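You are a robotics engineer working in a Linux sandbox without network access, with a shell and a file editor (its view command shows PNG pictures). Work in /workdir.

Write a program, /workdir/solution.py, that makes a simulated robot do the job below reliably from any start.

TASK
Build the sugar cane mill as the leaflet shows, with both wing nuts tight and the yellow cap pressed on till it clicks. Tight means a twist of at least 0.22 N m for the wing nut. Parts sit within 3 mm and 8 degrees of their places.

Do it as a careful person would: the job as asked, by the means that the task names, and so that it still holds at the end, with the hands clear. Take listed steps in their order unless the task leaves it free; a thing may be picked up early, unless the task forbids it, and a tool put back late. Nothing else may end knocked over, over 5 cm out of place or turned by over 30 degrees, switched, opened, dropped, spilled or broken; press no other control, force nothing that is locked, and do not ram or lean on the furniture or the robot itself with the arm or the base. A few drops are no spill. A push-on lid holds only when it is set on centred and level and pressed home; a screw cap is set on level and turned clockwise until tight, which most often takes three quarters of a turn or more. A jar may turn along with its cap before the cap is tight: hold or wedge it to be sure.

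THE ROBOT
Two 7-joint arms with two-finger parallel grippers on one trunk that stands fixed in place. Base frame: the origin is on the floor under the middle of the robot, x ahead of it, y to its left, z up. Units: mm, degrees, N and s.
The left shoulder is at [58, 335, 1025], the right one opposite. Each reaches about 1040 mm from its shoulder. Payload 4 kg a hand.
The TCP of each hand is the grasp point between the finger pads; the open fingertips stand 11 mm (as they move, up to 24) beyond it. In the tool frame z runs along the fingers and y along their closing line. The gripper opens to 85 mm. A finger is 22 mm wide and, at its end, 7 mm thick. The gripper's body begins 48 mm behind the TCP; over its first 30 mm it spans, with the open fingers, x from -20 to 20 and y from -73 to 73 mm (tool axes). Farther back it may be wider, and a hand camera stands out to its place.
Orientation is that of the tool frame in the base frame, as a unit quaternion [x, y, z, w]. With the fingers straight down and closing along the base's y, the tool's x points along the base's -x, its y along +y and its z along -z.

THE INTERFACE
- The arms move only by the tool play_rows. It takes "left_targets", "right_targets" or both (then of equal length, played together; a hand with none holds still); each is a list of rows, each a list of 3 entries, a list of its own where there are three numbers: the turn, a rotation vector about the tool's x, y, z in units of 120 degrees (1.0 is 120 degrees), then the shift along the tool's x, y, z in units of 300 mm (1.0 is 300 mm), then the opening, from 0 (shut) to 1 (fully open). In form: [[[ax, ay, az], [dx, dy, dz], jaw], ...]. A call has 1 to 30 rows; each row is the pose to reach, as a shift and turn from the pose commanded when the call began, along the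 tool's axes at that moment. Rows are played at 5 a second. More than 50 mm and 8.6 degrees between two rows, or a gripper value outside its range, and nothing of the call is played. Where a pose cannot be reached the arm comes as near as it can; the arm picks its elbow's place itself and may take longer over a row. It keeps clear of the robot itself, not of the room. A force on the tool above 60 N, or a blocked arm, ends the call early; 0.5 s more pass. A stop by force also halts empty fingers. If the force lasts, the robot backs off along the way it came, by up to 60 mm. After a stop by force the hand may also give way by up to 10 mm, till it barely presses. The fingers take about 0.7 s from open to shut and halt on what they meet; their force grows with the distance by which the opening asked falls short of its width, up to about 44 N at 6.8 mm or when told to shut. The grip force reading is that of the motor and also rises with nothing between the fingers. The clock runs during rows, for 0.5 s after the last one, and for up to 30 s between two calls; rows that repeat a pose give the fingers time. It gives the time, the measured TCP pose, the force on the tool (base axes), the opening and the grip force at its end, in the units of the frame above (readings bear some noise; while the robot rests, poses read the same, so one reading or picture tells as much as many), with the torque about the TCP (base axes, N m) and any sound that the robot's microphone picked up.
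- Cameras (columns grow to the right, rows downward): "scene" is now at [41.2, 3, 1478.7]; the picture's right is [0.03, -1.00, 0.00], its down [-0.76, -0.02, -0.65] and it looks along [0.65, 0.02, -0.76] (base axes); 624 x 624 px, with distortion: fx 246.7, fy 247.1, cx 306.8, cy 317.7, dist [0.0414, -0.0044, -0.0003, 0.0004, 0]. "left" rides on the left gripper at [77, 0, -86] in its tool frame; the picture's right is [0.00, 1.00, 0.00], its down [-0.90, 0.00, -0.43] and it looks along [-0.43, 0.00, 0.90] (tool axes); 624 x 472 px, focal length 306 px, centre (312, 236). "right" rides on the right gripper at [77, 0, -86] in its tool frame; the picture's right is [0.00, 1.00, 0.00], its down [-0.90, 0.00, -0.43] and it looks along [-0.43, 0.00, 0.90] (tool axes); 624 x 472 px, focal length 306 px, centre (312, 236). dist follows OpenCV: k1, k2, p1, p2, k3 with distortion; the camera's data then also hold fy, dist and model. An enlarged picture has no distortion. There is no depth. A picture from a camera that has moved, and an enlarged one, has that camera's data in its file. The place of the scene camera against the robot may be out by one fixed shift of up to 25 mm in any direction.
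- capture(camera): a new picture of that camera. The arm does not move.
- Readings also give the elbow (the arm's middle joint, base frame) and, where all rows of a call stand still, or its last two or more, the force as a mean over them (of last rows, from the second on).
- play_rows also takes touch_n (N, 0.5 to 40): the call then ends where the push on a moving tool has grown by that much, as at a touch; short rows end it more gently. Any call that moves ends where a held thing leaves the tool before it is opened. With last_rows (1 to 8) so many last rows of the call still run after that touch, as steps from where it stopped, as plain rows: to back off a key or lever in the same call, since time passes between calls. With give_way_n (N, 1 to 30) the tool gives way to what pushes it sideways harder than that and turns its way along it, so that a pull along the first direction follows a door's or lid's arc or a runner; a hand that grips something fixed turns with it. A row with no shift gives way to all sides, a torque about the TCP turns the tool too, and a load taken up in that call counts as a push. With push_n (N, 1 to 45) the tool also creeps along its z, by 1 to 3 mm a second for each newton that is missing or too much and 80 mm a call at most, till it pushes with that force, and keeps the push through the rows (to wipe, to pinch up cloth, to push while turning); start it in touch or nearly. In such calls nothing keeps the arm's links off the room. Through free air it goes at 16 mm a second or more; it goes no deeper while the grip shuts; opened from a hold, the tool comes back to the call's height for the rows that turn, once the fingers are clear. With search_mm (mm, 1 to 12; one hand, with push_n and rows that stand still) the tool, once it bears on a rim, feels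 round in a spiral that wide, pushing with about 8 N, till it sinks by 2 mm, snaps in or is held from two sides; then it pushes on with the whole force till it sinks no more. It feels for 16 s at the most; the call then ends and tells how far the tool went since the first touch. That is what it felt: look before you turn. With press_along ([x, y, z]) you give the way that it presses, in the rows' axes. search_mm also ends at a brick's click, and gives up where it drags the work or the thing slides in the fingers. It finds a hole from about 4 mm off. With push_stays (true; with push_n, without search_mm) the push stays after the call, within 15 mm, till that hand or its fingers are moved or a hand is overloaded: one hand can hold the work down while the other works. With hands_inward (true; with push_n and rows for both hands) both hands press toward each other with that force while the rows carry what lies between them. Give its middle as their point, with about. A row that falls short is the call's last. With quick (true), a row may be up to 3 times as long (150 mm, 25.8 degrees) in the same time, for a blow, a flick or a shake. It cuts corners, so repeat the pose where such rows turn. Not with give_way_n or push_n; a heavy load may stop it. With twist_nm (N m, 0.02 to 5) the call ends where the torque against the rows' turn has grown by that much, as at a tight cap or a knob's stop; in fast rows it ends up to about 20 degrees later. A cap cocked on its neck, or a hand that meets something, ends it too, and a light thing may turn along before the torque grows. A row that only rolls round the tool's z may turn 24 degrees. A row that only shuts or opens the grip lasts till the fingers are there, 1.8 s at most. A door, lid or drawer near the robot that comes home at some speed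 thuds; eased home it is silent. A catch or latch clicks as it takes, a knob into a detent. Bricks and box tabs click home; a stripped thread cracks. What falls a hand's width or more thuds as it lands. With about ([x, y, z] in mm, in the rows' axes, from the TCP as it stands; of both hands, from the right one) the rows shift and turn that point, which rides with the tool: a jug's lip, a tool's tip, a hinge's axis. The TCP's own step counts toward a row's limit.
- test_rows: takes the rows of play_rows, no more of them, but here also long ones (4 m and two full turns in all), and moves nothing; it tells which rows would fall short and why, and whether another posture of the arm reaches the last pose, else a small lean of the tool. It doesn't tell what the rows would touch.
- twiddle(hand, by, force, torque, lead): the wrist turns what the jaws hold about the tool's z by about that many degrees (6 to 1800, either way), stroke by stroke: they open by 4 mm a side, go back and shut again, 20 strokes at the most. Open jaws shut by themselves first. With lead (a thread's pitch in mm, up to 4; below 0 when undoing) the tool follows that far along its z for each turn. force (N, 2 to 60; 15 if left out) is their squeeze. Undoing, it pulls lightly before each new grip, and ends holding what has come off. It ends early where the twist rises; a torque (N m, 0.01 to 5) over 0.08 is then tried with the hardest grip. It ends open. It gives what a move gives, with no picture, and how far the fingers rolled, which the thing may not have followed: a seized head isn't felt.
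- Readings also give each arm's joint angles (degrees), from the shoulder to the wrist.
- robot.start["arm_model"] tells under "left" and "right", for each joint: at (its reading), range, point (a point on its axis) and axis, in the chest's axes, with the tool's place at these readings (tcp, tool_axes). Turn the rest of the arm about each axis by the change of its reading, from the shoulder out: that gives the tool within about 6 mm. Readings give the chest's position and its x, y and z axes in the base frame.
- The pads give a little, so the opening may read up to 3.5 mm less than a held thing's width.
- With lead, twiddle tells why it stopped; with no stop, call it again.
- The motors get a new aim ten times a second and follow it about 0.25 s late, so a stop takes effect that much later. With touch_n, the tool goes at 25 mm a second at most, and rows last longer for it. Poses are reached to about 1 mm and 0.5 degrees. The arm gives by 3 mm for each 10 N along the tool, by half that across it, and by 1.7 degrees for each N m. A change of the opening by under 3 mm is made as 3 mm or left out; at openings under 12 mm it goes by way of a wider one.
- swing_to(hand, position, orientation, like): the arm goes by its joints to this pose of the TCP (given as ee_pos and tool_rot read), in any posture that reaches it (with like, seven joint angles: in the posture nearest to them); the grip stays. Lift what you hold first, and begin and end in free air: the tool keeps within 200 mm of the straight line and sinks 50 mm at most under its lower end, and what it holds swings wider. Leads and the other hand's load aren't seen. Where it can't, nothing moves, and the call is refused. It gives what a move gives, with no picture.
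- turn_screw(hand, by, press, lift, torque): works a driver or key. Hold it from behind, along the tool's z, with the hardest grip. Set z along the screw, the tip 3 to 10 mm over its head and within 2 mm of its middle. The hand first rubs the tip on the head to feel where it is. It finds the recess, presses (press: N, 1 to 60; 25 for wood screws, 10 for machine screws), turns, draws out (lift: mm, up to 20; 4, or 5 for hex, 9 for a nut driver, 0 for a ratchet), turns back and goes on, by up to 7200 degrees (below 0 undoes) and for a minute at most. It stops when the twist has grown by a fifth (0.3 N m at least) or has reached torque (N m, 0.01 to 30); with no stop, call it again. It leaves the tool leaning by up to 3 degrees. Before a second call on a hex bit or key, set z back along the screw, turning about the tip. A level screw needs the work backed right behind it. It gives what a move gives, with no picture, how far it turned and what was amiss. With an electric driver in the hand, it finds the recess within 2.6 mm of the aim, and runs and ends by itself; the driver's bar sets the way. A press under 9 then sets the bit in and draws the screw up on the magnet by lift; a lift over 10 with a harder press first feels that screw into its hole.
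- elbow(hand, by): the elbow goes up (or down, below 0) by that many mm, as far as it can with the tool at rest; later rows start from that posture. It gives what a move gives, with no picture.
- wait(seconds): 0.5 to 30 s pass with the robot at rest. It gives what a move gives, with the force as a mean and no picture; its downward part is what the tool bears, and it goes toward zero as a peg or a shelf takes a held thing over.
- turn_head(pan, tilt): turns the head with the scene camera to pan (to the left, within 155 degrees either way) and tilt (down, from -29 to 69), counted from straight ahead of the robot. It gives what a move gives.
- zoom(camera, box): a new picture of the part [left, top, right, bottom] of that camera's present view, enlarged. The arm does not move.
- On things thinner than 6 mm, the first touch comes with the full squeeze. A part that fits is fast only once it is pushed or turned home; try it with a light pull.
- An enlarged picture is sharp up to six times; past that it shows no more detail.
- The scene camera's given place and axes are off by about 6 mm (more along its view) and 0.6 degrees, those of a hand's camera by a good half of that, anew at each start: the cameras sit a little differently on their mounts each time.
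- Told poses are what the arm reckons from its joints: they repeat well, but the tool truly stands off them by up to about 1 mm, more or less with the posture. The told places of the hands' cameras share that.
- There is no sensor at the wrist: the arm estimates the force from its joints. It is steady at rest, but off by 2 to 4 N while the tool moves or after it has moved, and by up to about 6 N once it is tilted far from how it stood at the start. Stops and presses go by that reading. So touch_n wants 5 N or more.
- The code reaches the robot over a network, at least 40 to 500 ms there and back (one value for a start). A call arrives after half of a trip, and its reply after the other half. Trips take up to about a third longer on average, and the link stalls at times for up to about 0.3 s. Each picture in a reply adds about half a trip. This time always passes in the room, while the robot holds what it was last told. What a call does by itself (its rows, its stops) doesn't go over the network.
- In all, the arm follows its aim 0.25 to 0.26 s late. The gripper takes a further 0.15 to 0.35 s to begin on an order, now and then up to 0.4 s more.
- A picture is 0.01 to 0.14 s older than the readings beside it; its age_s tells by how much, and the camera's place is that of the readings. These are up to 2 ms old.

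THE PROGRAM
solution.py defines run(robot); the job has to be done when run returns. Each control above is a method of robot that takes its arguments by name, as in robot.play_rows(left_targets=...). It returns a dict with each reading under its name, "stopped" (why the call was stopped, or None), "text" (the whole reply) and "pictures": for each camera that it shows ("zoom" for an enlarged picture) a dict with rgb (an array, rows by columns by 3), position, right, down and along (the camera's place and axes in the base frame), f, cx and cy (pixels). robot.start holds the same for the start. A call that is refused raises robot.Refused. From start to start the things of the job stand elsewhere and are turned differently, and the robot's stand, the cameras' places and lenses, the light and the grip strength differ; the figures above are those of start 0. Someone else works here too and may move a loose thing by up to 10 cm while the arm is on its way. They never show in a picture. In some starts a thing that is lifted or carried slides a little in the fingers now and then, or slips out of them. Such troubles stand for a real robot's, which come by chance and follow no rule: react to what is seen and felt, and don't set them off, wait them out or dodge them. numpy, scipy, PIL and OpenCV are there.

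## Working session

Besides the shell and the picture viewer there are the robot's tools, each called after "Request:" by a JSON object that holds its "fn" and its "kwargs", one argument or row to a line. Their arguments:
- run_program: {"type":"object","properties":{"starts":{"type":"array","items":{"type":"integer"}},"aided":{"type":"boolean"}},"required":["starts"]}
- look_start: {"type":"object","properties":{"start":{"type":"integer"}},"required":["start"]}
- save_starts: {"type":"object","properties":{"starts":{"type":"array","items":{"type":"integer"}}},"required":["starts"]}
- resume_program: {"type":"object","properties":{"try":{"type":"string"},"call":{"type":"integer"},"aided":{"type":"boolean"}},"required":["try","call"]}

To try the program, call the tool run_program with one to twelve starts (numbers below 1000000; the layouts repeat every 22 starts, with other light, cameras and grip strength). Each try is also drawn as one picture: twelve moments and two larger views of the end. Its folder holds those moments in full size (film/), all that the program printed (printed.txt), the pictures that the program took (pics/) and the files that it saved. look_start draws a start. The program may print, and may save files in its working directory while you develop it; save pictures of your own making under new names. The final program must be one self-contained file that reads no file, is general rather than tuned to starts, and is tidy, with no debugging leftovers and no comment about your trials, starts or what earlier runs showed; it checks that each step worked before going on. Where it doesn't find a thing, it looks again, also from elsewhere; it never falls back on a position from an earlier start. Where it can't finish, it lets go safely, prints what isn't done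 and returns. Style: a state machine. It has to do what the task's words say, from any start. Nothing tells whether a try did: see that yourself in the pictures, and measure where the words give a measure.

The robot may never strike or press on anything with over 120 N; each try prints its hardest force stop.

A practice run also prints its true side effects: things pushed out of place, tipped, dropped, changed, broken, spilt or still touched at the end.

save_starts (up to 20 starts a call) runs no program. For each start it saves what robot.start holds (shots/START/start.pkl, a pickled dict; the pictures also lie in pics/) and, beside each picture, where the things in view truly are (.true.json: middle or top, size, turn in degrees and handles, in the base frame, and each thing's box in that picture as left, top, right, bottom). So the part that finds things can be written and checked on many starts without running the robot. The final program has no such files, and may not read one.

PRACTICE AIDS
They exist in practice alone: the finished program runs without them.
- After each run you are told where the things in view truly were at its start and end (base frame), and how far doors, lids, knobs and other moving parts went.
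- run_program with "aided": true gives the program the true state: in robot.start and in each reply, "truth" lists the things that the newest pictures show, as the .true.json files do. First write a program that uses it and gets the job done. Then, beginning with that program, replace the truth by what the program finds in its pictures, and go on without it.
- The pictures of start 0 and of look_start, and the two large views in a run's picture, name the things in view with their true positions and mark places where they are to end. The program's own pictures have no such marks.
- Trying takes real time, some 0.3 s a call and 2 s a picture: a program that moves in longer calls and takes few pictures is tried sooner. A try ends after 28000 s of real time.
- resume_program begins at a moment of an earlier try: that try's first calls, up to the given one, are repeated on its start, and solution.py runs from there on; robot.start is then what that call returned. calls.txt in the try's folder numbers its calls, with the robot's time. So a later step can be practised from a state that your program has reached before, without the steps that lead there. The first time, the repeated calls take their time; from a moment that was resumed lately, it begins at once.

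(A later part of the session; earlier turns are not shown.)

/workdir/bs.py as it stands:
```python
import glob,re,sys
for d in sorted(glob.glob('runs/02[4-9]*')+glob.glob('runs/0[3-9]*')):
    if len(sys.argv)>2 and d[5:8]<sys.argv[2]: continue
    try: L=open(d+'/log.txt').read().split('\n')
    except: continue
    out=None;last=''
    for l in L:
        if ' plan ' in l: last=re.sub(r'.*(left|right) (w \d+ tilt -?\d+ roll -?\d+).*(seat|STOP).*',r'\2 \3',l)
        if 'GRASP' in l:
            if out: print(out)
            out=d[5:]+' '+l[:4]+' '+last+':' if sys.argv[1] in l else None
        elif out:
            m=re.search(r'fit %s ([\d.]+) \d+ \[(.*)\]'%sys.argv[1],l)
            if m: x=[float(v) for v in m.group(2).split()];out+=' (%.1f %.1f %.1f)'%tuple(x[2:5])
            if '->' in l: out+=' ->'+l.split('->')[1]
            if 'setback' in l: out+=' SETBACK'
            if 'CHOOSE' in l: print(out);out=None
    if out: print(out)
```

```bash
cd /workdir && cat src/j_job.py
```

```text
# ------------------------------------------------------------------ the job

PROBES = ((0, 0), (1.8, 0), (-1.8, 0), (0, 1.8), (0, -1.8), (3.6, 0), (-3.6, 0))
LEANS = {BUSH: 1.5, LONG_ROLLER: 2.0, SHORT_ROLLER: 2.0, BEAM: 3.0}


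class Job:
    """A state machine: each state does one thing, checks it, and names the next state."""

    def __init__(self, robot):
        self.scout = Scout(robot)
        self.open_seats, self.faults = leaflet_seats(), []
        self.bench = self.planner = self.thing = self.plan = self.load = self.inspected = None
        self.setbacks = self.rounds = self.probes = self.presses = 0
        self.idle_twists = []

    def run(self):
        state = self.survey
        while state:
            try:
                state = state()
            except Exception as trouble:
                state = self.setback(trouble, state)
        for seat in self.open_seats:
            print(f"Not done: step {int(seat.step)}, the {seat.kind.name} is not mounted.")
        for fault in self.faults:
            print(f"Not done: {fault}.")

    def setback(self, trouble, state):
        """Chooses the state that deals with a step that did not work."""
        self.setbacks += 1
        self.inspected, load = None, self.load
        if state == self.finish:
            return None
        if state in (self.survey, self.put_aside) or self.setbacks > 12 or self.rounds > 30:
            self.faults.append(str(trouble))
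            return self.finish
        if state in (self.screw, self.tighten) or state == self.regrip and not isinstance(trouble, Dropped):
            return self.regrip
        if isinstance(trouble, Dropped) or load and load.gripped and load.arm.opening < load.grip.width - 8:
            return self.lose
        if state in (self.approach, self.grasp):
            self.plan.arm.shunned.append(self.plan.pick.tool)
            self.thing.doubtful = state == self.grasp
        elif load and load.gripped:
            load.arm.shunned.append(load.berth)
        return self.put_aside if load and load.gripped else self.choose

    # Finding and taking a part.

    def survey(self):
        self.scout.survey()
        self.bench = self.scout.bench
        self.planner = Planner(self.scout.arms, self.bench)
        self.scout.search(PARTS + (HOLDER,))
        for thing in self.bench.things:
            thing.doubtful = False
        return self.choose

    def choose(self):
        """Plans the next move of the leaflet's present step."""
        self.load, bench = None, self.bench
        if not self.open_seats:
            return self.finish
        seats = [seat for seat in self.open_seats if seat.step == self.open_seats[0].step]
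        kinds = {seat.kind for seat in seats}
        self.rounds += 1
        if self.rounds > 30:
            raise Trouble(f"the {seats[0].kind.name} could not be got at")
        if bench.lost:
            return self.recover
        if not any(map(bench.loose, kinds)):
            self.scout.search(kinds)
        things = [thing for thing in bench.loose() if thing.kind in kinds]
        if not things:
            self.setbacks += 6
            raise Trouble(f"no {seats[0].kind.name} was found")
        self.thing = max(things, key=lambda thing: (thing.doubtful, thing is self.inspected))
        if self.thing.doubtful:
            return self.examine
        if self.thing is self.inspected:
            self.plan = self.planner.plan([self.thing], [seat for seat in seats if bench.on_stud(self.thing, seat)] or seats)
            return self.grasp if self.plan else self.drag
        self.plan = self.planner.plan(things, seats)
        self.thing = self.plan.thing if self.plan else self.thing
        return self.approach if self.plan and not bench.astray(self.thing) else self.examine

    def recover(self):
        """Looks for the things that are no longer where they were."""
        gone, self.bench.lost = self.bench.lost, []
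        for thing in gone:
            if thing.kind in self.bench.missing():
                self.scout.look_for(thing)
        self.bench.lost.clear()
        return self.choose

    def approach(self):
        """Goes above the part and looks whether it is still there, and how it stands."""
        arm, thing, bench = self.plan.arm, self.plan.thing, self.bench
        self.scout.make_room(arm)
        self.scout.travel(arm, self.plan.hover, min(self.plan.pick.opening + 24, FULL_OPENING))
        view = arm.look()
        bench.scan(view)
        self.inspected = bench.inspect(view, thing) if thing in bench.things else None
        if not self.inspected and thing in bench.things:
            bench.forget(thing)
            arm.shunned.append(self.plan.pick.tool)
        if self.inspected and bench.astray(self.inspected):
            self.inspected = None
        return self.choose

    def examine(self):
        self.inspected = self.scout.examine(self.thing)
        return self.choose

    def drag(self):
        """Draws a part that no grip can take to where there is more room, with the fingertips on its top."""
        thing, self.inspected = self.thing, None
        arm, _, way = self.scout.poke(thing.top, ways=self.planner.escapes(thing))
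        arm.play([shift(z=-3) @ arm.pose])
        arm.feel(pose(way) @ arm.pose, 20.0)
        arm.rise(HOVER)
        thing.pose = pose(way) @ thing.pose
        self.bench.forget(thing)
        return self.choose

    def grasp(self):
        plan, self.inspected = self.plan, None
        arm, pick, name = plan.arm, plan.pick, plan.thing.kind.name
        if plan.at_hand:
            arm.glide(plan.hover, opening=pick.opening)
        else:
            self.scout.make_room(arm)
            self.scout.travel(arm, plan.hover, pick.opening)
        if arm.feel(pick.tool, 8.0, step=5.0) and arm.pose[2, 3] > pick.tool[2, 3] + 2.5:
            arm.rise(HOVER)
            raise Trouble(f"the fingers met something above the {name}")
        arm.jaws(0)
        if not -5 < arm.opening - pick.grip.width < 2.5:
            arm.jaws(pick.opening)
            arm.rise(HOVER)
            raise Trouble(f"the fingers did not get hold of the {name}")
        load = self.load = Load(self.bench, plan)
        load.bind(plan.goal, plan.put.tool, plan.seat or self.planner.hole(load.kind, plan.goal), plan.put.opening)
        with contextlib.suppress(Misheld):
            load.measure(resting=True)
        if plan.seat and self.bench.on_stud(load.thing, plan.seat):
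            load.socket = load.target = pose([*load.thing.pose[:2, 3], plan.goal[2, 3]])
            self.idle_twists = []
            return self.screw
        out, arm.sounds = self.planner.way_out(load.thing), ""
        if out[:3, 3].any():
            arm.glide(shift(z=1.5) @ out @ arm.pose, step=12)
            load.origin = out @ load.origin
        return self.carry if load.seat else self.set_down

    def put_aside(self):
        """Finds a free place for a part that cannot be mounted as it is held."""
        load, arm = self.load, self.load.arm
        arm.rise(30)
        load.thing.pose = arm.pose @ load.held
        berth = self.planner.refuge(arm, load.thing, load.held, load.origin)
        if berth is None:
            raise Trouble(f"there is no place to put the {load.kind.name} down")
        load.bind(berth @ load.held, berth, self.planner.hole(load.kind, berth @ load.held), round(arm.opening) + 10)
        return self.carry if load.seat else self.set_down

    def set_down(self):
        load, held = self.load, self.load.held
        load.carry_to(load.aim)
        with contextlib.suppress(Misheld):
            load.measure()
        if np.isinf(load.arm.strain(load.aim)) or self.bench.relief(load.thing).rise(load.aim, hand_skin(load.opening), 2) > 1:
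            load.held = held
        load.go_to(max(load.height, 20))
        load.go_to(20)
        load.lower(-12, 7.0)
        load.thing.pose = load.target
        load.let_go()
        load.arm.rise(HOVER)
        return self.choose

    def lose(self):
        """The part has slipped out: it is forgotten, so that it will be looked for."""
        load = self.load
        if load.gripped:
            load.thing.pose = load.arm.pose @ load.held
        self.bench.forget(load.thing)
        load.let_go()
        return self.choose

    # Mounting it.

    def carry(self):
        """Takes the part to beside its seat, and measures both."""
        load, self.probes, self.presses = self.load, 0, 0
        load.carry_to(load.stand_off())
        load.measure()
        load.measure_seat()
        if load.kind is GEAR and load.seat.y:
            load.measure_middle_gear()
        return self.insert

    def insert(self):
        """Brings the part over its seat, looks whether it has slid meanwhile, and lowers it in.
        If it meets a rim, the next try is a little to one side."""
        load, seat, offset = self.load, self.load.seat, PROBES[self.probes]
        load.take_aim(offset)
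        load.carry_to(shift(z=seat.entry + 8) @ load.aim, margin=8)
        load.go_to(seat.entry + 8)
        load.measure()
        load.take_aim(offset)
        load.go_to(seat.entry + 4)
        if self.mesh() if seat.keyed else seat.kind is not BEAM or load.stir(27.5, 19):
            height = load.lower(-7, 18.0) if seat.kind is CRANK else load.lower(-4)
            if seat.kind is NUT and height < seat.entry + 2.5:
                self.idle_twists = []
                return self.screw
            if seat.kind is BUSH and height < 7:
                load.arm.press()
                return self.release
            if height < (6.5 if seat.kind is CAP else 4.5):
                return self.release
        self.probes += 1
        if self.probes == len(PROBES):
            raise Trouble(f"the {seat.kind.name} does not go into its place")
        return self.level_out if seat.kind is BEAM else self.insert

    def level_out(self):
        """A beam that has met a stud has tipped in the fingers; it is turned level again, or it would jam on the shafts."""
        load = self.load
        load.measure()
        load.arm.glide(shift(z=max(load.height, 27)) @ load.aim, step=4)
        return self.insert

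    def mesh(self):
        """Sets a gear or the crank on its square, and turns it as the leaflet shows or into mesh with the middle gear."""
        load, seat, mill = self.load, self.load.seat, self.bench.mill
        engaged = 13.5 if seat.y else 4.0
        if load.lower(engaged) > engaged + 3.5:
            return False
        spin = yaw_of(inv(mill @ seat.pose) @ load.target)
        angle = wrap(-spin - yaw_of(inv(mill) @ self.bench.part_at(0, GEAR).pose), 30) if seat.y else wrap(-spin, seat.period)
        if abs(angle) > 1:
            angles = np.linspace(0, angle, int(abs(angle) / 4) + 2)[1:]
            load.turn(angles, 0 * angles)
            load.target = load.target @ turn("z", angle)
        return True

    def screw(self):
        """Gives the nut a stroke along its thread, as far as the wrist goes or until it resists."""
        load, arm, first = self.load, self.load.arm, not self.idle_twists
        room = arm.heading(arm.pose) - bearing(load.target[:3, 3] - arm.shoulder) + 103
        angles = -np.arange(6, room, 6)
        resists = room > 6 and load.turn(angles, PITCH * angles / 360 - 1.2 * first, twist_nm=0.5)
        return self.tighten if resists and not first else self.regrip

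    def regrip(self):
        """Lets go, looks whether the nut sits on its stud, swings back and takes it again between its wings."""
        load, arm, axis = self.load, self.load.arm, self.load.socket[:3, 3]
        load.let_go(54)
        self.idle_twists.append(arm.read("ft_torque")[2])
        if len(self.idle_twists) > 22:
            raise Trouble("the wing nut does not get tight")
        on_stud = pose([*axis[:2], max(load.thing.pose[2, 3], axis[2])]) @ turn("z", yaw_of(load.thing.pose))
        fit = load.observe(on_stud, 90)
        if fit.score < 0.5 or np.hypot(*(fit.pose - on_stud)[:2, 3]) > 3.5 or lean_of(fit.pose) > 8:
            raise Dropped("the wing nut is not on its stud")
        wound, start = bearing(axis - arm.shoulder) + 60, arm.pose
        goal = hand_pose(axis + (fingertip(18) + 3.5) * UP, wound + wrap(yaw_of(fit.pose) - wound, 180))
        arm.run(paced([arm.blend(start, goal, share) for share in np.linspace(0, 1, 9)], 48))
        arm.jaws(0)
        load.thing.pose = pose(on_stud[:3, 3]) @ turn("z", yaw_of(fit.pose))
        load.held, load.target = inv(arm.pose) @ load.thing.pose, load.socket
        if abs(arm.opening - 18) > 2:
            raise Trouble("the fingers did not get hold of the wing nut")
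        return self.screw

    def tighten(self):
        """Turns on in small steps, and reads the twist at rest, where it is more exact than in a stroke."""
        load, twists = self.load, []
        for _ in range(9):
            load.turn([-1.5, -3.0], [0, 0])
            twists.append(load.arm.read("ft_torque")[2] - np.mean(self.idle_twists))
            if len(twists) > 1 and np.mean(twists[-2:]) > 0.42:
                return self.release
            if len(twists) > 4 and max(twists[-2:]) < 0.2:
                break
        return self.screw

    def release(self):
        load = self.load
        load.target = load.socket @ turn("z", yaw_of(inv(load.socket) @ load.arm.pose @ load.held))
        load.thing.pose = load.target
        load.let_go()
        load.arm.rise(HOVER)
        return self.press_home if load.kind is CAP else self.check

    def press_home(self):
        """Presses on a cap or bush with the fingertips; on its high side if it leans."""
        load, place = self.load, self.load.thing.pose
        self.presses += 1
        askew = load.kind is BUSH and lean_of(place) > 1.5
        aside = -11.5 * unit(place[:3, 2] * [1, 1, 0]) if askew else 0
        arm, touch, _ = self.scout.poke(apply(place, load.kind.height * UP) + aside, 16 * (load.kind is BUSH and not askew))
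        arm.press()
        arm.glide(shift(z=12) @ touch)
        arm.glide(shift(z=HOVER) @ touch, opening=round(load.grip.width) + 20)
        arm.sounds, load.arm = load.arm.sounds * (arm is not load.arm) + arm.sounds, arm
        return self.check

    def check(self):
        """Looks, if need be from several sides, whether the part sits in its seat; the cap has to have clicked."""
        load, seat, thing, arm = self.load, self.load.seat, self.load.thing, self.load.arm
        spin, hover = 90 if seat.kind is NUT else 7, arm.pose
        fit = load.observe(load.target, spin)
        for other in (swivel(shift(z=15) @ hover, load.target[:3, 3], angle) for angle in (25, -25, 50, -50)):
            if fit.score < 0.55 and np.isfinite(arm.strain(other)):
                self.scout.travel(arm, other)
                fit = max(fit, load.observe(load.target, spin), key=lambda fit: fit.score)
        if fit.score < 0.42:
            raise Dropped(f"the {seat.kind.name} is not seen in its place")
        off, thing.pose = inv(load.target) @ fit.pose, fit.pose
        highest, steepest = (0.9, 0.8) if seat.kind is BUSH and not self.presses else (2.8, LEANS.get(seat.kind, 5.0))
        seated = off[2, 3] < highest and lean_of(off) < steepest and np.hypot(*off[:2, 3]) < 3.2
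        if not seated or seat.kind is CAP and not arm.clicked:
            if seat.kind in (BUSH, CAP) and self.presses < 4:
                return self.press_home
            raise Trouble(f"the {seat.kind.name} does not sit in its place")
        return self.book if seat.step else self.choose

    def book(self):
        """Notes the part as mounted."""
        seat, thing = self.load.seat, self.load.thing
        place = self.bench.mill @ seat.pose
        thing.seat, thing.pose = seat, place @ turn("z", yaw_of(inv(place) @ thing.pose))
        if seat.keyed:
            shaft = self.bench.part_at(seat.y, *ROLLERS)
            shaft.pose = pose(shaft.pose[:3, 3], thing.pose[:3, :3])
        self.open_seats.remove(seat)
        self.setbacks = self.rounds = 0
        for arm in self.scout.arms:
            arm.shunned.clear()
        return self.choose

    def finish(self):
        """Sets down whatever is held, and takes the hands away."""
        if load := self.load:
            with contextlib.suppress(Trouble):
                if load.gripped:
                    load.arm.feel(shift(z=self.bench.level - load.arm.pose[2, 3]) @ load.arm.pose, 7.0)
            load.let_go()
        if self.planner:
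            self.scout.make_room(None)


def run(robot):
    Job(robot).run()
```

```bash
cd /workdir && cat src/e_motion.py
```

```text
# ------------------------------------------------------------------ arms and cameras

UPPER_ARM, FOREARM, WRIST_TO_TCP = 420.8, 314.3, 309.5
ELBOW_DRIFT = np.array([-0.27, -0.12, 0, -0.07, 0.32, 0, -0.22])  # how the arm swings its elbow as each joint turns


class Trouble(Exception):
    """A step did not work."""


class Dropped(Trouble):
    """The held part has left the fingers."""


def eased(a, b, step):
    """Rows from pose a to pose b that speed up to `step` mm a row and slow down again."""
    distance, angle = apart(a, b)
    length = max(distance, 6.0 * angle)
    for count in itertools.count(1):
        strides = np.minimum(step, 9.0 * np.minimum(np.arange(count) + 1, count - np.arange(count)))
        if strides.sum() >= length:
            return [between(a, b, share) for share in np.cumsum(strides) / strides.sum()]


def zoom_box(view, points):
    """The box, in the picture's proportions, that holds these points."""
    pixels = np.clip(view.project(points), 0, view.size)
    share = np.clip(np.max(np.ptp(pixels, axis=0) / view.size), 1 / 6, 1)
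    low = np.clip((pixels.min(0) + pixels.max(0) - share * view.size) / 2, 0, (1 - share) * view.size)
    return [float(edge) for edge in np.r_[low, low + share * view.size].round(2)]


class Arm:
    """One arm with its gripper and camera.  `readings` is the newest reply, shared by both arms;
    `pose` is the tool's commanded pose, from which the next rows count; `sag` is how far below its told place it is;
    `shunned` are poses where things went wrong."""

    def __init__(self, robot, side, readings):
        self.robot, self.side, self.readings = robot, side, readings
        self.sign = 1 if side == "left" else -1
        self.shoulder = np.array(readings["chest position"]) + [60.0, 329.3 * self.sign, 0.0]
        self.frame = View(readings["pictures"][side])
        self.mount, self.sag, self.sounds, self.shunned = np.eye(4), 0.0, "", []
        self.pose, self.asked, self.parked = self.measured, FULL_OPENING, False

    def read(self, name):
        return np.array(self.readings[f"{self.side}_{name}"], float)

    @property
    def measured(self):
        return pose(self.read("ee_pos") - self.sag * UP, Rotation.from_quat(self.read("tool_rot")).as_matrix())

    @property
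    def opening(self):
        return float(self.read("grip_width"))

    @property
    def flipped(self):
        """Whether the wrist is bent the other way than planned, which leaves it little room to roll."""
        return self.read("joint angles")[5] < 0

    @property
    def clicked(self):
        """Whether a push fit has been heard to go home, and not to come off again."""
        return max(self.sounds.rfind("snap"), self.sounds.rfind("click")) > self.sounds.rfind("pop")

    def call(self, name, **arguments):
        try:
            reply = getattr(self.robot, name)(**arguments)
        except self.robot.Refused as refusal:
            raise Trouble(f"{name} was refused: {refusal}") from None
        self.readings.update(reply)
        self.sounds += str(reply.get("heard") or "")
        return reply

    def correct(self, error):
        """Allows for things having been seen that much too high."""
        self.sag += error
        self.pose = shift(z=-error) @ self.pose

    # Kinematics, with the elbow as high as it goes.

    def posture(self, tool):
        """The seven joint angles for a tool pose, and the distance from shoulder to wrist."""
        x, y, z = tool[:3, 3] - WRIST_TO_TCP * tool[:3, 2] - self.shoulder
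        span = math.hypot(x, y, z)
        bend = math.acos(min(1, max(-1, (span ** 2 - UPPER_ARM ** 2 - FOREARM ** 2) / (2 * UPPER_ARM * FOREARM))))
        lift = math.acos(z / span) - math.atan2(FOREARM * math.sin(bend), UPPER_ARM + FOREARM * math.cos(bend))
        pan, lift, bend = math.degrees(math.atan2(y, x)), math.degrees(lift), math.degrees(bend)
        m = (turn("z", pan) @ turn("y", lift + bend))[:3, :3].T @ tool[:3, :3]
        twist, flex, roll = np.degrees([math.atan2(m[1, 2], m[0, 2]), math.acos(min(1, max(-1, m[2, 2]))),
                                        math.atan2(-m[2, 1], m[2, 0])])
        return np.array([-self.sign * pan, lift, 0, bend, self.sign * twist, flex, self.sign * roll]), span

    def strain(self, tool):
        """How awkward a tool pose is: 0 when easy, infinite when out of reach."""
        joints, span = self.posture(tool)
        inward, lift, (twist, flex, roll) = joints[0], joints[1], np.abs(joints[4:])
        if not (275 < span < 729 and inward < 47 and lift > 10 and 9 < flex < 112 and twist < 110 and roll < 165):
            return np.inf
        excesses = ((span - 675) / 28, (350 - span) / 50, (inward - 38) / 6, (20 - lift) / 7, (30 - flex) / 14, (flex - 95) / 12)
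        mishaps = sum(math.dist(tool[:3, 3], bad[:3, 3]) < 70 and np.vdot(tool[:3, :3], bad[:3, :3]) > 2.7 for bad in self.shunned)
        return sum(max(excess, 0) ** 2 for excess in excesses) + (twist / 80) ** 2 + (roll / 125) ** 4 + 3.0 * mishaps

    def heading(self, tool):
        """The tool's turn about the vertical, counted so that the wrist need not pass its stop."""
        outward = bearing(tool[:3, 3] - self.shoulder)
        return outward + wrap(yaw_of(tool @ turn("x", 180)) - outward)

    def blend(self, a, b, share):
        """A pose on the way from a to b, which leads round the shoulder and never nearer to it."""
        def polar(tool):
            x, y, z = tool[:3, 3] - self.shoulder
            return np.array([np.hypot(x, y), bearing((x, y)), z, self.heading(tool)])

        first, last = polar(a), polar(b)
        radius, pan, z, heading = first + share * (last - first)
        lean = between(turn("z", -first[3]) @ a, turn("z", -last[3]) @ b, share)
        return pose(self.shoulder + apply(turn("z", pan), [radius, 0, z]), (turn("z", heading) @ lean)[:3, :3])

    def blend_joints(self, a, b, share):
        """A pose on the way from a to b on which every joint turns evenly."""
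        joints = (1 - share) * self.posture(a)[0] + share * self.posture(b)[0]
        pan, lift, _, bend, twist, flex, roll = joints * [-self.sign, 1, 1, 1, self.sign, 1, self.sign]
        elbow = pose(self.shoulder) @ turn("z", pan) @ turn("y", lift) @ shift(z=UPPER_ARM)
        wrist = elbow @ turn("y", bend) @ shift(z=FOREARM)
        return wrist @ turn("z", twist) @ turn("y", flex) @ turn("z", roll + 180) @ shift(z=WRIST_TO_TCP)

    # Moves.

    def play(self, poses, opening=None, **options):
        """Plays these tool poses as rows.  Gives the last reply."""
        self.parked = False
        self.asked = self.asked if opening is None else float(np.clip(opening, 0, FULL_OPENING))
        for first in range(0, len(poses), 30):
            batch = poses[first:first + 30]
            twists = [to_twist(inv(self.pose) @ tool) for tool in batch]
            rows = [[(t[3:] / 120).tolist(), (t[:3] / 300).tolist(), self.asked / FULL_OPENING] for t in twists]
            reply = self.call("play_rows", **{f"{self.side}_targets": rows}, **options)
            self.pose = self.measured if reply["stopped"] else batch[-1]
            if "left the tool" in (reply["stopped"] or ""):
                raise Dropped(reply["stopped"])
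            if reply["stopped"]:
                break
        return reply

    def run(self, poses, opening=None):
        """Plays rows through free air, where the measured pose is a noisy check on the commanded one."""
        reply = self.play(poses, opening)
        distance, angle = apart(self.pose, self.measured)
        self.pose = between(self.pose, self.measured, 0.25 if distance < 2.0 and angle < 1.5 else 1.0)
        if reply["stopped"] or distance > 15:
            self.shunned += [poses[-1]] * 3
            raise Trouble(f"the {self.side} arm did not get there: {reply['stopped']}")

    def glide(self, *goals, opening=None, step=36.0):
        stops = (self.pose,) + goals
        self.run([row for a, b in zip(stops, stops[1:]) for row in eased(a, b, step)], opening)

    def follow(self, stops, step, opening=None, before=(), after=()):
        """Goes along a chain of close stops, with these rows before and after; it pauses where the elbow has swung far out."""
        swing = np.ptp([self.posture(stop)[0] @ ELBOW_DRIFT for stop in stops])
        marks = np.unique(np.linspace(0, len(stops) - 1, int(swing / 44) + 2).astype(int))
        for first, last in zip(marks, marks[1:]):
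            self.run([*before] * int(first == 0) + paced(stops[first:last + 1], step) + [*after] * int(last == marks[-1]), opening)
            self.raise_elbow()

    def rise(self, by):
        """Straight up, or as nearly so as the arm reaches."""
        for share in (1.0, 0.7, 0.4):
            if np.isfinite(self.strain(goal := shift(z=share * by) @ self.pose)):
                break
        self.glide(goal)

    def feel(self, goal, force, step=4.0):
        """Moves slowly until the push on the tool has grown by that force; tells whether it did."""
        start = self.pose
        distance, angle = apart(start, goal)
        count = int(max(distance / step, angle / 3)) + 1
        stopped = self.play([between(start, goal, (k + 1) / count) for k in range(count)], touch_n=force)["stopped"]
        if stopped and "row's line" in stopped:
            way = (goal - start)[:3, 3]
            self.pose = between(start, goal, (self.measured - start)[:3, 3] @ way / max(way @ way, 1e-6))
        return bool(stopped)

    def press(self):
        """From a light touch, presses straight down with about 50 N; the arm gives twice as much along the tool as across it."""
        way = unit(UP + self.pose[2, 2] * self.pose[:3, 2])
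        self.play([pose(-4 * way) @ self.pose])
        self.feel(pose(-36 * way) @ self.pose, 40.0, step=1.3)

    def jaws(self, opening):
        self.play([self.pose], opening)

    def swing(self, tool):
        self.call("swing_to", hand=self.side, position=tool[:3, 3].tolist(), like=self.posture(tool)[0].tolist(),
                  orientation=Rotation.from_matrix(tool[:3, :3]).as_quat().tolist())
        self.pose = self.measured

    def raise_elbow(self):
        """Brings the elbow back up, and so away from the wall and the other arm."""
        highest = self.shoulder[2] + UPPER_ARM * np.cos(np.radians(self.posture(self.pose)[0][1]))
        sag = highest - self.read("elbow")[2]
        if sag > 16:
            self.call("elbow", hand=self.side, by=float(sag))
            self.pose = self.measured

    # The hand's camera.

    def bodies(self):
        """What this arm hides from other cameras."""
        tool, links = self.pose, Shape(1.0)
        joints = self.shoulder, self.read("elbow"), apply(tool, [0, 0, -WRIST_TO_TCP])
        for a, b in zip(joints, joints[1:]):
            links.block(np.vstack([end + corners(-55, 55, -55, 55, -55, 55) for end in (a, b)]))
        return [(links, np.eye(4)), (WRIST, tool), (finger_shape(round(self.opening)), tool)]

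    def look(self, points=None):
        """A picture of the whole view, or enlarged round these points.  Its `tool` is the hand's pose in it."""
        if points is None:
            picture = self.call("capture", camera=self.side)["pictures"][self.side]
        else:
            self.frame.pose = self.pose @ CAMERA_MOUNT @ self.mount
            picture = self.call("zoom", camera=self.side, box=zoom_box(self.frame, points))["pictures"]["zoom"]
        view = View(picture, self.mount)
        view.pose, view.tool = shift(z=-self.sag) @ view.pose, shift(z=-self.sag) @ view.told @ inv(CAMERA_MOUNT)
        view.blockers = [(finger_shape(round(self.opening)), view.tool), (PALM, view.tool)]
        return view

    def calibrate(self):
        """Finds from the finger pads how the camera sits on the hand."""
        for opening in (40.0, 55.0, 30.0):
            self.jaws(opening)
            half, tip = self.opening / 2 + 16, fingertip(self.opening)
            view = self.look(apply(self.pose, corners(-13, 13, -half, half, tip - 43, tip + 9)))
            view.pose, view.blockers = CAMERA_MOUNT, []
            fit = locate([view], pad_shape(self.opening), np.eye(4), [8, 8, 10, 0.8, 0.8, 0.8], CAMERA_MOUNT)
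            if fit.score > 0.72:
                self.mount = inv(fit.pose @ CAMERA_MOUNT) @ CAMERA_MOUNT
                return
        raise Trouble(f"the {self.side} camera does not show its fingers clearly")


class Head:
    """The scene camera."""

    def __init__(self, arms, readings):
        self.arms, self.mount = arms, np.eye(4)
        self.frame = View(readings["pictures"]["scene"])

    def face(self, pan, tilt):
        self.arms[0].call("turn_head", pan=float(pan), tilt=float(tilt))
        self.frame = self.look()

    def look(self, points=None):
        if points is None:
            picture = self.arms[0].call("capture", camera="scene")["pictures"]["scene"]
        else:
            self.frame.pose = self.frame.told @ self.mount
            picture = self.arms[0].call("zoom", camera="scene", box=zoom_box(self.frame, points))["pictures"]["zoom"]
        view = View(picture, self.mount)
        view.blockers = [body for arm in self.arms for body in arm.bodies()]
        return view


# ------------------------------------------------------------------ free space

BENCH = rectangle(-210, 480, -596, 596)
ROOM = (corners(-800, 700, -900, -592, 0, 3000), corners(440, 700, -900, 1100, 0, 3000),
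        corners(-210, 440, 620, 1100, 0, 60), corners(130, 440, 700, 1100, 0, 280))


class Relief:
    """How high things stand at each spot round the mill."""

    CORNER, EXTENT = np.array([-800.0, -900.0]), np.array([1500, 2000])

    def __init__(self, mill, bodies):
        self.back, self.maps = inv(mill), {}
        self.bodies = sorted([apply(self.back, body) for body in bodies] + list(ROOM), key=lambda p: p[:, 2].max())

    def heights(self, margin):
        """The size of a cell, and the map with everything widened by the margin."""
        if margin not in self.maps:
            cell = max(1.0, margin / 4)
            heights = np.full(np.int32(self.EXTENT[::-1] / cell), -DECK, np.float32)
            for points in self.bodies:
                outline = cv2.convexHull(np.int32(16 * (points[:, :2] - self.CORNER) / cell))
                cv2.fillConvexPoly(heights, outline, float(points[:, 2].max()), shift=4)
            size = 2 * int(margin / cell) + 1
            self.maps[margin] = cell, cv2.dilate(heights, cv2.getStructuringElement(cv2.MORPH_ELLIPSE, (size, size)))
        return self.maps[margin]

    def over_bench(self, tool):
        return abs(apply(self.back, tool[:3, 3])[0] - 20) < 170

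    def rise(self, tool, skin, margin=18):
        """How far the skin, in the tool's frame, has to go up to be free; below 0 if it is free already."""
        cell, heights = self.heights(margin)
        points = apply(self.back @ tool, skin)
        column, row = np.clip(np.rint((points[:, :2] - self.CORNER) / cell).astype(int), 0, np.array(heights.shape[::-1]) - 1).T
        return float(np.max(heights[row, column] - points[:, 2]))


def routes(arm, relief, skin, start, goal, margin=18):
    """The arm's ways up, over or round what stands between, and to above the goal; each is a list of close stops."""
    way = (goal - start)[:3, 3] * [1, 1, 0]
    swing = max(abs(arm.heading(goal) - arm.heading(start)), apart(start, goal)[1])
    shares = np.linspace(0, 1, int(max(np.linalg.norm(way) / (0.6 * margin), swing / 4)) + 2)
    bulges = (0, 0.2, -0.2, 0.4, -0.4) if np.linalg.norm(way) > 100 else (0,)
    for blend, bulge in [(arm.blend, bulge) for bulge in bulges] + [(arm.blend_joints, 0)]:
        tools = [pose(bulge * np.sin(np.pi * share) * np.cross(UP, way)) @ blend(start, goal, share) for share in shares[1:-1]]
        tools = [start] + tools + [goal]
        rises = np.array([max(relief.rise(tool, skin, margin) + 0.9 * margin, 0) for tool in tools])
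        for i, j in itertools.combinations(range(len(shares)), 2):
            rises[i:j + 1] = np.maximum(rises[i:j + 1], np.linspace(rises[i], rises[j], j - i + 1))
        stops = [shift(z=rise) @ tool for tool, rise in zip(tools, rises)]
        reached = [np.isfinite(arm.strain(tool)) for tool in stops]
        if rises[0] < 5 and reached[-1]:
            reached = reached[reached.index(True):] if np.isinf(arm.strain(start)) else reached[1:]
        if rises.max() < 400 and all(reached) and (not bulge or all(relief.over_bench(tool) for tool in stops)):
            yield stops


def route(arm, relief, skin, start, goal):
    """The plainest way, or None if there is none."""
    return next(routes(arm, relief, skin, start, goal), None)


def effort(arm, stops):
    """A way is better the lower, the shorter and the less awkward it is."""
    length = sum(math.dist(a[:3, 3], b[:3, 3]) for a, b in zip(stops, stops[1:]))
    return np.mean([stop[2, 3] + 6 * min(arm.strain(stop), 20) for stop in stops]) + 0.2 * length


def paced(stops, step):
    """Rows along a chain of close stops, which speed up and slow down at its ends."""
    gaps = [max(distance, 6.0 * angle, 1e-6) for distance, angle in map(apart, stops, stops[1:])]
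    marks = np.r_[0, np.cumsum(gaps)]
    rows = []
    for row in eased(np.eye(4), shift(marks[-1]), step):
        k = min(np.searchsorted(marks, row[0, 3], "right"), len(gaps)) - 1
        rows.append(between(stops[k], stops[k + 1], (row[0, 3] - marks[k]) / gaps[k]))
    return rows
```

```bash
cd /workdir && cat src/b_models.py
```

```text
# ------------------------------------------------------------------ the gripper

FULL_OPENING = 85.0
CAMERA_MOUNT = pose((77.3, 0.0, -86.6), np.array([[0, 1, 0], [-0.9026, 0, -0.4305], [-0.4305, 0, 0.9026]]).T)


def fingertip(opening):
    """How far the fingertips stand beyond the TCP; they swing on a parallelogram."""
    return np.sqrt(57.5 ** 2 - (opening / 2 - 5.7) ** 2) - 33.0


def pad_shape(opening):
    """The finger pads, whose edges show the hand's camera where it sits."""
    shape, tip = Shape(0.7), fingertip(opening)
    a = np.radians([0, 30, 60, 90])
    corner = np.c_[6.5 + 4.5 * np.cos(a), tip - 4.5 + 4.5 * np.sin(a)]
    outline = np.r_[[[11, tip - 37.6]], corner, corner[::-1] * [-1, 1], [[-11, tip - 37.6]]]
    for side in (-1, 1):
        face, seam, back = (np.insert(outline, 1, side * (opening / 2 + y), axis=1) for y in (0.1, 1.7, 6.8))
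        shape.loop(face)
        for a, b in ((back[0], back[1]), (seam[0], seam[1]), (seam[0], seam[-1]), (face[0], back[0]), (face[3], back[3])):
            shape.line(a, b)
        shape.block(np.r_[face, back])
        shape.block(corners(-7.5, 7.5, side * (opening / 2 + 1.6), side * (opening / 2 + 25), tip - 70, tip - 36.6))
        shape.block(corners(-19.5, 19.5, side * (opening / 2 - 3), side * (opening / 2 + 25), tip - 70, tip - 50))
    return shape


@functools.lru_cache(maxsize=None)
def finger_shape(opening):
    shape, half, tip = Shape(1.0), opening / 2, fingertip(opening)
    for side in (-1, 1):
        for boxes in ([(x, half, half + 6.7, tip - 38, tip - back) for x, back in ((6.5, 0), (9.7, 1.3), (11, 4.5))],
                      [(7.5, half + 5, half + 13.5, tip - 40, tip - 6.5)],
                      [(13.5, half + 1, half + 32, tip - 58, tip - 46), (9, half + 6, half + 14, tip - 34, tip - 33)],
                      [(19.5, half + 0.5, half + 15, tip - 52, tip - 37), (19.5, 6, 20, -85, -75)],
                      [(13.5, half + 18, half + 32, tip - 58, tip - 44), (13.5, 50, 68, -88, -74)]):
            shape.block(np.vstack([corners(-x, x, side * y0, side * y1, z0, z1) for x, y0, y1, z0, z1 in boxes]))
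    return shape


def wrist_shape():
    """The palm, the cameras and the last links of the arm."""
    shape = Shape(1.0)
    shape.block(np.r_[corners(-20, 20, -24, 24, -52, -48), at_height(circle(40, 12), -90), at_height(circle(44, 12), -150)])
    shape.block(corners(-58, -28, -22, 22, -128, -72))
    shape.block(np.r_[corners(62, 102, -17, 17, -118, -72), corners(35, 36, -6, 6, -125, -105)])
    shape.block(corners(0, 92, -50, 50, -195, -142))
    shape.block(np.r_[at_height(circle(46, 12), -150), at_height(circle(58, 12), -360)])
    return shape


WRIST = wrist_shape()
PALM = Shape(1.0)
PALM.solids = WRIST.solids[:1]
WRIST_SKIN = np.vstack([solid.skin(pitch) for solid, pitch in zip(WRIST.solids, (10, 12, 10, 18, 25))])


@functools.lru_cache(maxsize=None)
def hand_skin(opening):
    fingers = finger_shape(opening).solids
    return np.vstack([WRIST_SKIN] + [solid.skin(pitch) for solid, pitch in zip(fingers, (4, 6, 9, 9, 10) * 2)])


# ------------------------------------------------------------------ the kit
# The mill's frame: the origin is the middle hole of the deck, x points to the back, y to the left.

DECK, USUAL_DECK = 40.0, 760.0
SHAFTS = (0.0, 54.0, -54.0)
POSTS = (116.0, -116.0)
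SLOT, SLOT_RIM = (-42.0, 27.0), 13.8
BEAM_SEAT, BEAM_TOP, STUD_TOP, PITCH = 80.0, 96.0, 105.0, 1.25
HOLDER_HOLES, HOLDER_SLOT = (-97.3, -22.6, 52.0), shift(110, 0, 4) @ turn("z", 90)


def base_shape():
    shape = Shape(1.0, "green")
    shape.block(corners(-60.2, 60.2, -143, 143, -DECK, 0))
    shape.block(corners(-58, 58, -168, 168, -DECK, -DECK + 9))
    shape.block(corners(-84, -60, -85, -55, -3, 0))
    for y in SHAFTS:
        shape.ring(11.5, 0, shift(0, y))
        shape.ring(10.3, -1.2, shift(0, y), sunk=1.2)
    for y in POSTS:
        shape.pitch, shape.colour = 2.5, "green"
        shape.lathe([(10, 0), (10, BEAM_SEAT - 0.5), (9.5, BEAM_SEAT)], 0, y, rings=[0, 2])
        shape.pitch, shape.colour = 1.0, None
        shape.lathe([(4, BEAM_SEAT), (4, STUD_TOP - 1), (3, STUD_TOP)], 0, y)
    shape.pitch, shape.colour = 2.5, "green"
    shape.prism(rectangle(-9.5, 9.5, -38, 38) + SLOT, 0, SLOT_RIM)
    shape.loop(at_height(rectangle(-6, 6, -34.1, 34.1) + SLOT, SLOT_RIM))
    shape.loop(at_height(rectangle(-4.5, 4.5, -32.5, 32.5) + SLOT, SLOT_RIM - 1.4), sunk=1.5)
    shape.pitch = 9.0
    for rim in ((57.2, 60.2, -140, 140), (-57.2, 57.2, 140, 143), (-57.2, 57.2, -143, -140), (-60.2, -57.2, -55, 140),
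                (-60.2, -57.2, -140, -85), (-84, -57.2, -58, -55), (-84, -57.2, -85, -82)):
        shape.prism(rectangle(*rim), 0, 5.3)
    return shape


def bush_shape():
    shape = Shape(0.7, "brass")
    shape.lathe([(9.3, 0), (10, 0.7), (10, 10)], rings=[0, 1])
    shape.lathe([(14.3, 10), (15, 10.7), (15, 18.3), (14.3, 19)])
    shape.ring(8.85, 19)
    shape.ring(7.35, 17.5, sunk=1.5)
    shape.ring(7.35, 0)
    return shape


def roller_shape(square_top, pin=0.0):
    shape = Shape(1.0)
    shape.lathe([(5.2, 0), (7, 1.8), (7, 15.6)], rings=[0, 1])
    shape.pitch = 2.0
    shape.lathe([(24.6, 15.6), (25, 16), (25, 21.6)], rings=[1, 2])
    shape.lathe([(25, 80.6), (25, 86.2), (24.6, 86.6)])
    shape.colour = "wood"
    shape.lathe([(25, 21.6), (25, 80.6)], rings=[])
    shape.pitch, shape.colour = 0.7, None
    shape.lathe([(7, 86.6), (7, 101.35), (5.65, 102.7)])
    shape.prism(square(4.65), 102.7, square_top, above=1.35)
    if pin:
        shape.lathe([(3.3, square_top), (3.3, square_top + pin - 1), (2.3, square_top + pin)])
    return shape


def guide_shape():
    shape = Shape(1.5, "pale")
    outline = np.array([[-31, 0], [31, 0], [32, 1.4], [32, 62.1], [26, 70], [-26, 70], [-32, 62.1], [-32, 1.4]])
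    shape.prism(outline, -4, 4, 0.7, 0.7, place=turn("x", 90))
    for side in (-1, 1):
        shape.ring(17.4, side * 4, shift(z=42) @ turn("x", 90))
        shape.ring(15.9, side * 2.5, shift(z=42) @ turn("x", 90), sunk=1.5)
    return shape


def beam_shape():
    shape = Shape(3.0, "green")
    shape.prism(rounded(136, 21, 11), 0, 16, 1.2, 1.2)
    shape.pitch = 1.0
    for x in SHAFTS + POSTS:
        for z in (0, 16):
            shape.ring(7.6 if x in SHAFTS else 4.7, z, shift(x))
    return shape


def nut_shape():
    shape = Shape(0.6, "brass")
    shape.lathe([(8.35, 0), (9, 0.65), (9, 11.35), (8.35, 12)])
    shape.ring(4.35, 12)
    shape.ring(4.35, 0)
    wing = np.array([[6, 2.9], [15, 5], [20, 12], [19.5, 18], [16, 20], [6, 12.2]])
    for angle in (0, 180):
        shape.prism(wing, -2.05, 2.05, 0.65, 0.65, place=turn("z", angle) @ turn("x", 90))
    return shape


def gear_shape():
    shape = Shape(0.9, "red")
    tooth = np.array([[21.95, -4.1], [26.8, -3.1], [30.4, -1.6], [30.4, 1.6], [26.8, 3.1], [21.95, 4.1]])
    spins = [turn("z", 30 * k)[:2, :2].T for k in range(12)]
    rooted = tooth - np.outer([2, 0, 0, 0, 0, 2], [1, 0])
    core = np.vstack([tooth[[0, -1]] @ spin for spin in spins])
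    shape.prism(np.vstack([tooth @ spin for spin in spins]), 0, 10, 0.8, 0.8,
                pieces=[rooted @ spin for spin in spins] + [core])
    shape.lathe([(13, 10), (13, 21.3), (12.3, 22)])
    shape.pitch = 0.3
    shape.loop(at_height(square(5.1), 22))
    shape.loop(at_height(square(6.2), 0))
    return shape


def crank_shape():
    shape = Shape(0.9, "black")
    shape.lathe([(12.3, 0), (13, 0.7), (13, 15.3), (12.3, 16)])
    shape.loop(at_height(square(5.15), 16))
    shape.loop(at_height(square(6.5), 0))
    shape.pitch = 1.8
    shape.prism(np.array([[10.5, -7.5], [94, -7.5], [98, -3.5], [98, 3.5], [94, 7.5], [10.5, 7.5]]), 4, 12, 0.7, 0.7)
    shape.colour = "wood"
    shape.lathe([(7.5, 12), (11, 55), (9.1, 69), (8.1, 70)], 88, 0, rings=[0, 3])
    shape.colour = None
    shape.block(np.vstack([at_height(circle(7, 6) + [88, 0], z) for z in (0, 4)]))
    return shape


def cap_shape():
    shape = Shape(0.7, "brass")
    shape.lathe([(11.3, 0), (12, 0.7), (12, 10), (12, 14), (9, 17)])
    shape.ring(5.2, 0)
    shape.ring(3.7, 1.5, sunk=1.5)
    return shape


def holder_shape():
    shape = Shape(3.0, "wood")
    shape.prism(rounded(125, 42, 4.6), 0, 22, above=1.0)
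    shape.pitch = 1.0
    for x in HOLDER_HOLES:
        shape.ring(7.8, 22, shift(x))
    return shape


def leaflet_shape():
    shape = Shape(6.0)
    leaning = shift(z=3.7) @ turn("z", -90) @ turn("x", 60)
    shape.loop(apply(leaning, at_height(rectangle(-210, 210, 0, 300), 0)))
    for low in range(0, 300, 30):
        shape.block(apply(leaning, corners(-210, 210, low, low + 30, -3, 0)))
    return shape


def resting_poses(shape, period):
    """The ways in which a shape can lie on the level z = 0, the upright one first."""
    hull = Solid(shape.hull_points())
    centre = np.average([solid.centre for solid in shape.solids], 0, [solid.volume for solid in shape.solids])
    found = {0: np.eye(4)}
    for *normal, offset in hull.planes:
        normal = np.array(normal)
        foot = centre - (normal @ centre + offset) * normal
        rim = hull.planes[hull.planes[:, :3] @ normal < 0.9999]
        slack = -(rim[:, :3] @ foot + rim[:, 3]) / np.linalg.norm(np.cross(rim[:, :3], normal), axis=1).clip(1e-6)
        lean = np.degrees(np.arccos(np.clip(-normal[2], -1, 1)))
        side = bearing(normal) if period and 3 < lean < 177 else 0.0
        if slack.min() > (0.06 if period else 0.04) * np.linalg.norm(centre - foot) and lean > 3:
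            key = round(lean / 12), round(side % (period or 360) / 20) % round((period or 360) / 20)
            found.setdefault(key, shift(z=-offset) @ turn("y", lean) @ turn("z", -side))
    return list(found.values())


class Kind:
    """A kind of thing.  It repeats every `period` degrees about its z (0: round), its outline every `outline`."""

    def __init__(self, name, count, shape, colour, period, outline=None, may_fall=True):
        self.name, self.count, self.shape, self.colour, self.period = name, count, shape, colour, period
        self.outline = period if outline is None else outline
        self.rests = resting_poses(shape, self.outline) if may_fall else [np.eye(4)]
        self.hull = Solid(shape.hull_points())
        low, high = self.hull.points.min(0), self.hull.points.max(0)
        self.middle, self.radius, self.height = (low + high) / 2, np.linalg.norm(high - low) / 2, high[2]
        coloured = [solid for solid in shape.solids if solid.colour == colour]
        self.patch = 0.1 * sum(solid.volume for solid in coloured) ** (2 / 3) + 60
        self.centre = np.average([solid.centre for solid in coloured], 0, [solid.volume for solid in coloured])

    def skin(self):
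        return self.shape.skin(6.0)


BASE = Kind("base", 1, base_shape(), "green", 360, may_fall=False)
BUSH = Kind("bush", 3, bush_shape(), "brass", 0)
LONG_ROLLER = Kind("long roller", 1, roller_shape(142.2, 10), "wood", 90, 0)
SHORT_ROLLER = Kind("short roller", 2, roller_shape(124), "wood", 90, 0)
GUIDE = Kind("cane guide", 1, guide_shape(), "pale", 180)
BEAM = Kind("top beam", 1, beam_shape(), "green", 180)
NUT = Kind("wing nut", 2, nut_shape(), "brass", 180)
NUT.rests.append(shift(z=9) @ turn("x", 90))
GEAR = Kind("gear", 3, gear_shape(), "red", 90, 30)
CRANK = Kind("crank", 1, crank_shape(), "black", 360)
CAP = Kind("cap", 1, cap_shape(), "brass", 0)
HOLDER = Kind("holder", 1, holder_shape(), "wood", 360, 180, may_fall=False)
LEAFLET = Kind("leaflet", 1, leaflet_shape(), None, 360, may_fall=False)
```

```bash
cd /workdir && cat src/z_dev.py && cat /tmp/exp.py && cat build.py && python bs.py 'top beam' 20
```

```text
# ---- dev hooks
import pickle, time as _time, base64, zlib, traceback
np.set_printoptions(precision=1, suppress=True, linewidth=200)
_LIMIT=1300;_LOG=open('log.txt','w');_J=[None];_N=[0]
def log(*a):
    j=_J[0];print('%4d %6.1f'%(_N[0],j.scout.readings['time'] if j else 0),*a,file=_LOG,flush=True)
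_call=Arm.call
def _c(s,name,**k):
    _N[0]+=1
    if _N[0]>_LIMIT: raise KeyboardInterrupt
    try: r=_call(s,name,**k)
    except Trouble as e: log('   REFUSED',e);raise
    if name not in('capture','zoom'):
        o={a:(np.round(b,2) if not isinstance(b,str) else b) for a,b in k.items() if 'targets' not in a and a not in('hand','like','orientation','press_along')}
        n=len(k.get(s.side+'_targets',[]))
        log('     ',s.side[0],name[:5],n,o or '',s.read('ee_pos'),'w%.1f'%s.opening,'F',s.read('wrist_force'),'Tz%.2f'%s.read('ft_torque')[2],(r.get('stopped') or '').replace('the force on the tool changed by as much as was asked','TOUCH').split('; the comm')[0],r.get('heard') or '', r['text'][-300:].replace('\n',' ') if 'search_mm' in k or name=='twiddle' else '','yaw%.1f'%s.heading(s.measured) if 'twist_nm' in k or name=='wait' else '','| J',s.read('joint angles').round().astype(int),'nom',s.posture(s.measured)[0].round().astype(int),'E',s.read('elbow').round().astype(int))
    return r
Arm.call=_c
_loc=locate
_NAMES={id(k.shape):k.name for k in PARTS+(BASE,HOLDER,LEAFLET)};_V=[0]
def locate(views,shape,place,spread,frame=None,others=()):
    f=_loc(views,shape,place,spread,frame,others)
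    if _V[0]:
        fr=pose(place[:3,3]) if frame is None else frame
        log('    fit',_NAMES.get(id(shape),'site'),'%.2f'%f.score,f.count,to_twist(inv(fr)@f.pose@inv(place)@fr))
        _FITS.append((_N[0],_NAMES.get(id(shape)),views[0].pose,views[0].tool,f.pose,f.score));pickle.dump(_FITS,open('fits.pkl','wb'))
    return f
_FITS=[]
def _state(j):
    seats=j.scout.__dict__.setdefault('_all',list(j.open_seats))
    return dict(mill=j.bench.mill,fix=[p for s,p in j.bench.fixtures],things=[(t.kind.name,t.pose,t.seat and seats.index(t.seat)) for t in j.bench.things],
      mounts=[a.mount for a in j.scout.arms],head=(j.scout.head.mount,j.scout.head.frame.told),homes=[j.scout.homes[a] for a in j.scout.arms],parked=[a.parked for a in j.scout.arms],sag=[a.sag for a in j.scout.arms],asked=[a.asked for a in j.scout.arms],lost=[(t.kind.name,t.pose) for t in j.bench.lost],seats=[s.pose for s in seats])
_STATES={}
def _wrap(cls,name,verbose=0):
    f=getattr(cls,name)
    def g(s,*a,**k):
        j=_J[0];t=_time.process_time();old=_V[0];_V[0]=verbose
        if name=='choose' and j.bench:
            _STATES[_N[0]]=_state(j);pickle.dump(_STATES,open('states.pkl','wb'))
        log(name.upper() if cls is Job and not a else '  '+name,*[x for x in a if isinstance(x,(Exception,int,float))],j.plan.thing.kind.name if j.plan and name in('grasp','insert') else '')
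        if name=='setback': print('setback',_N[0],a[1].__name__,a[0],'' if isinstance(a[0],Trouble) else 'BUG '+traceback.format_exc(limit=-3))
        try: r=f(s,*a,**k)
        finally: _V[0]=old
        if name=='choose' and j.plan and r and r.__name__ in('grasp','approach'):
            p=j.plan;log('  plan',p.thing.kind.name,p.thing.middle,'lean%.0f'%lean_of(p.thing.pose),p.arm.side,'w',p.pick.grip.width,'tilt',p.pick.tilt,'roll',p.pick.roll,'open',p.pick.opening,'cost%.1f'%p.cost,'seat' if p.seat else 'STOP',apply(inv(j.bench.mill),p.goal[:3,3]),'cpu%.1f'%(_time.process_time()-t))
        if name in('lower',): log('   ->',round(r,2))
        if name=='measure_base': log('   deck %.1f'%s.bench.mill[2,3],[round(float(a.sag),1) for a in s.arms])
        if name=='admit': log('   admit',[(q.name,round(f.score,2),f.count) for q,f in a[0]],r and (r.middle,round(lean_of(r.pose))))
        if name=='forget': log('   forgot',a[0].kind.name,a[0].middle)
        if name=='scan': log('   missing',[k.name for k in s.missing()],'cpu%.1f'%(_time.process_time()-t))
        return r
    g.__name__=name;setattr(cls,name,g)
for _n in 'survey choose drag approach examine recover put_aside lose release finish setback press_home tighten'.split(): _wrap(Job,_n)
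_wrap(Load,'lower');_wrap(Scout,'measure_base')
for _n in 'grasp carry insert level_out set_down screw regrip check'.split(): _wrap(Job,_n,1)
_wrap(Bench,'scan');_wrap(Bench,'admit');_wrap(Bench,'forget');_wrap(Bench,'inspect',1)
RESUME=None
def run(robot):
    if RESUME:
        d=pickle.loads(zlib.decompress(base64.b64decode(RESUME)));_N[0]=d['n']
        for p in d['pics'].values(): p['rgb']=np.zeros(p['rgb'],np.uint8)
        class R:
            start=dict(robot.start,pictures=d['pics'],**{'chest position':[0.1,0,1024.9]});Refused=robot.Refused
            def __getattr__(s,n): return getattr(robot,n)
        j=_J[0]=Job(R());sc=j.scout;seats=sc._all=list(j.open_seats);b=j.bench=sc.bench=Bench(d['mill']);b.fixtures=[(LEAFLET.shape,p) for p in d['fix']]
        for n,p,k in d['things']:
            t=Thing([q for q in PARTS+(HOLDER,) if q.name==n][0],p);b.things.append(t);t.doubtful=False
            if k is not None: t.seat=seats[k];j.open_seats.remove(t.seat)
            elif abs(apply(p,t.kind.hull.points)[:,2].min()-b.level)<5: t.pose=shift(z=b.level-apply(p,t.kind.hull.points)[:,2].min())@p
        for a,m,h,pk,ak in zip(sc.arms,d['mounts'],d['homes'],d['parked'],d['asked']): a.mount=m;sc.homes[a]=sc.home_for(a);a.parked=pk;a.asked=ak
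        for a,g in zip(sc.arms,d.get('sag',(0,0))): a.correct(g)
        sc.head.mount,sc.head.frame.told=d['head'];j.planner=Planner(sc.arms,b);b.lost=[Thing([q for q in PARTS+(HOLDER,) if q.name==n][0],p) for n,p in d.get('lost',[])];j.survey=j.choose
    else: j=_J[0]=Job(robot)
    t=_time.time()
    try: j.run()
    except (Exception,KeyboardInterrupt): traceback.print_exc(limit=-4);log(traceback.format_exc())
    print('end: calls',_N[0],'time',j.scout.readings['time'],'real',round(_time.time()-t),'cpu',round(_time.process_time()))

_ERR=[(0,0,0),(0,0,0.7),(1.0,1.0,-0.5),(0,-1.0,-0.6),(-1.2,0.5,0.5),(0,0,2.0),(0,0,0)]
_ta=Load.take_aim
def _ta2(s,offset=(0,0)):
    _ta(s,(0,0));e=_ERR[_K[0]];s.target=s.target@shift(e[0],e[1])@turn('z',e[2])
Load.take_aim=_ta2
_K=[0]
def _rel(j):
    print('in',_ERR[_K[0]],round(j.load.height,1),j.load.arm.read('wrist_force'));_K[0]+=1
    if _K[0]==len(_ERR): j.load.arm.rise(1);j.load.let_go();return None
    j.load.go_to(27);return j.insert
_lo=Job.level_out
def _lo2(j):
    print('MISS',_ERR[_K[0]],round(j.load.height,1));_K[0]+=1;j.probes=0;return _lo(j)
Job.release=_rel;Job.level_out=_lo2
import sys,glob,pickle,zlib,base64,json
parts=sorted(glob.glob('src/[a-j]_*.py'))
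s=''.join(open(p).read() for p in parts)
if 'final' not in sys.argv:
    d=open('src/z_dev.py').read()
    if len(sys.argv)>2:
        st=pickle.load(open(min(glob.glob(f'runs/{sys.argv[1]}*'),key=len)+'/states.pkl','rb'));n=int(sys.argv[2]);x=dict(st[n],n=n)
        x['pics']={c:dict(json.load(open(f'shots/0/pics/000_{c}.json')),rgb=(624 if c=='scene' else 472,624,3)) for c in('left','right','scene')}
        d=d.replace('RESUME=None','RESUME='+repr(base64.b64encode(zlib.compress(pickle.dumps(x))).decode()))
    s+=d
    import os
    if os.environ.get('EXP'): s+=open(os.environ['EXP']).read()
compile(s,'solution.py','exec');open('solution.py','w').write(s);print(len(s.splitlines()),'lines')
```

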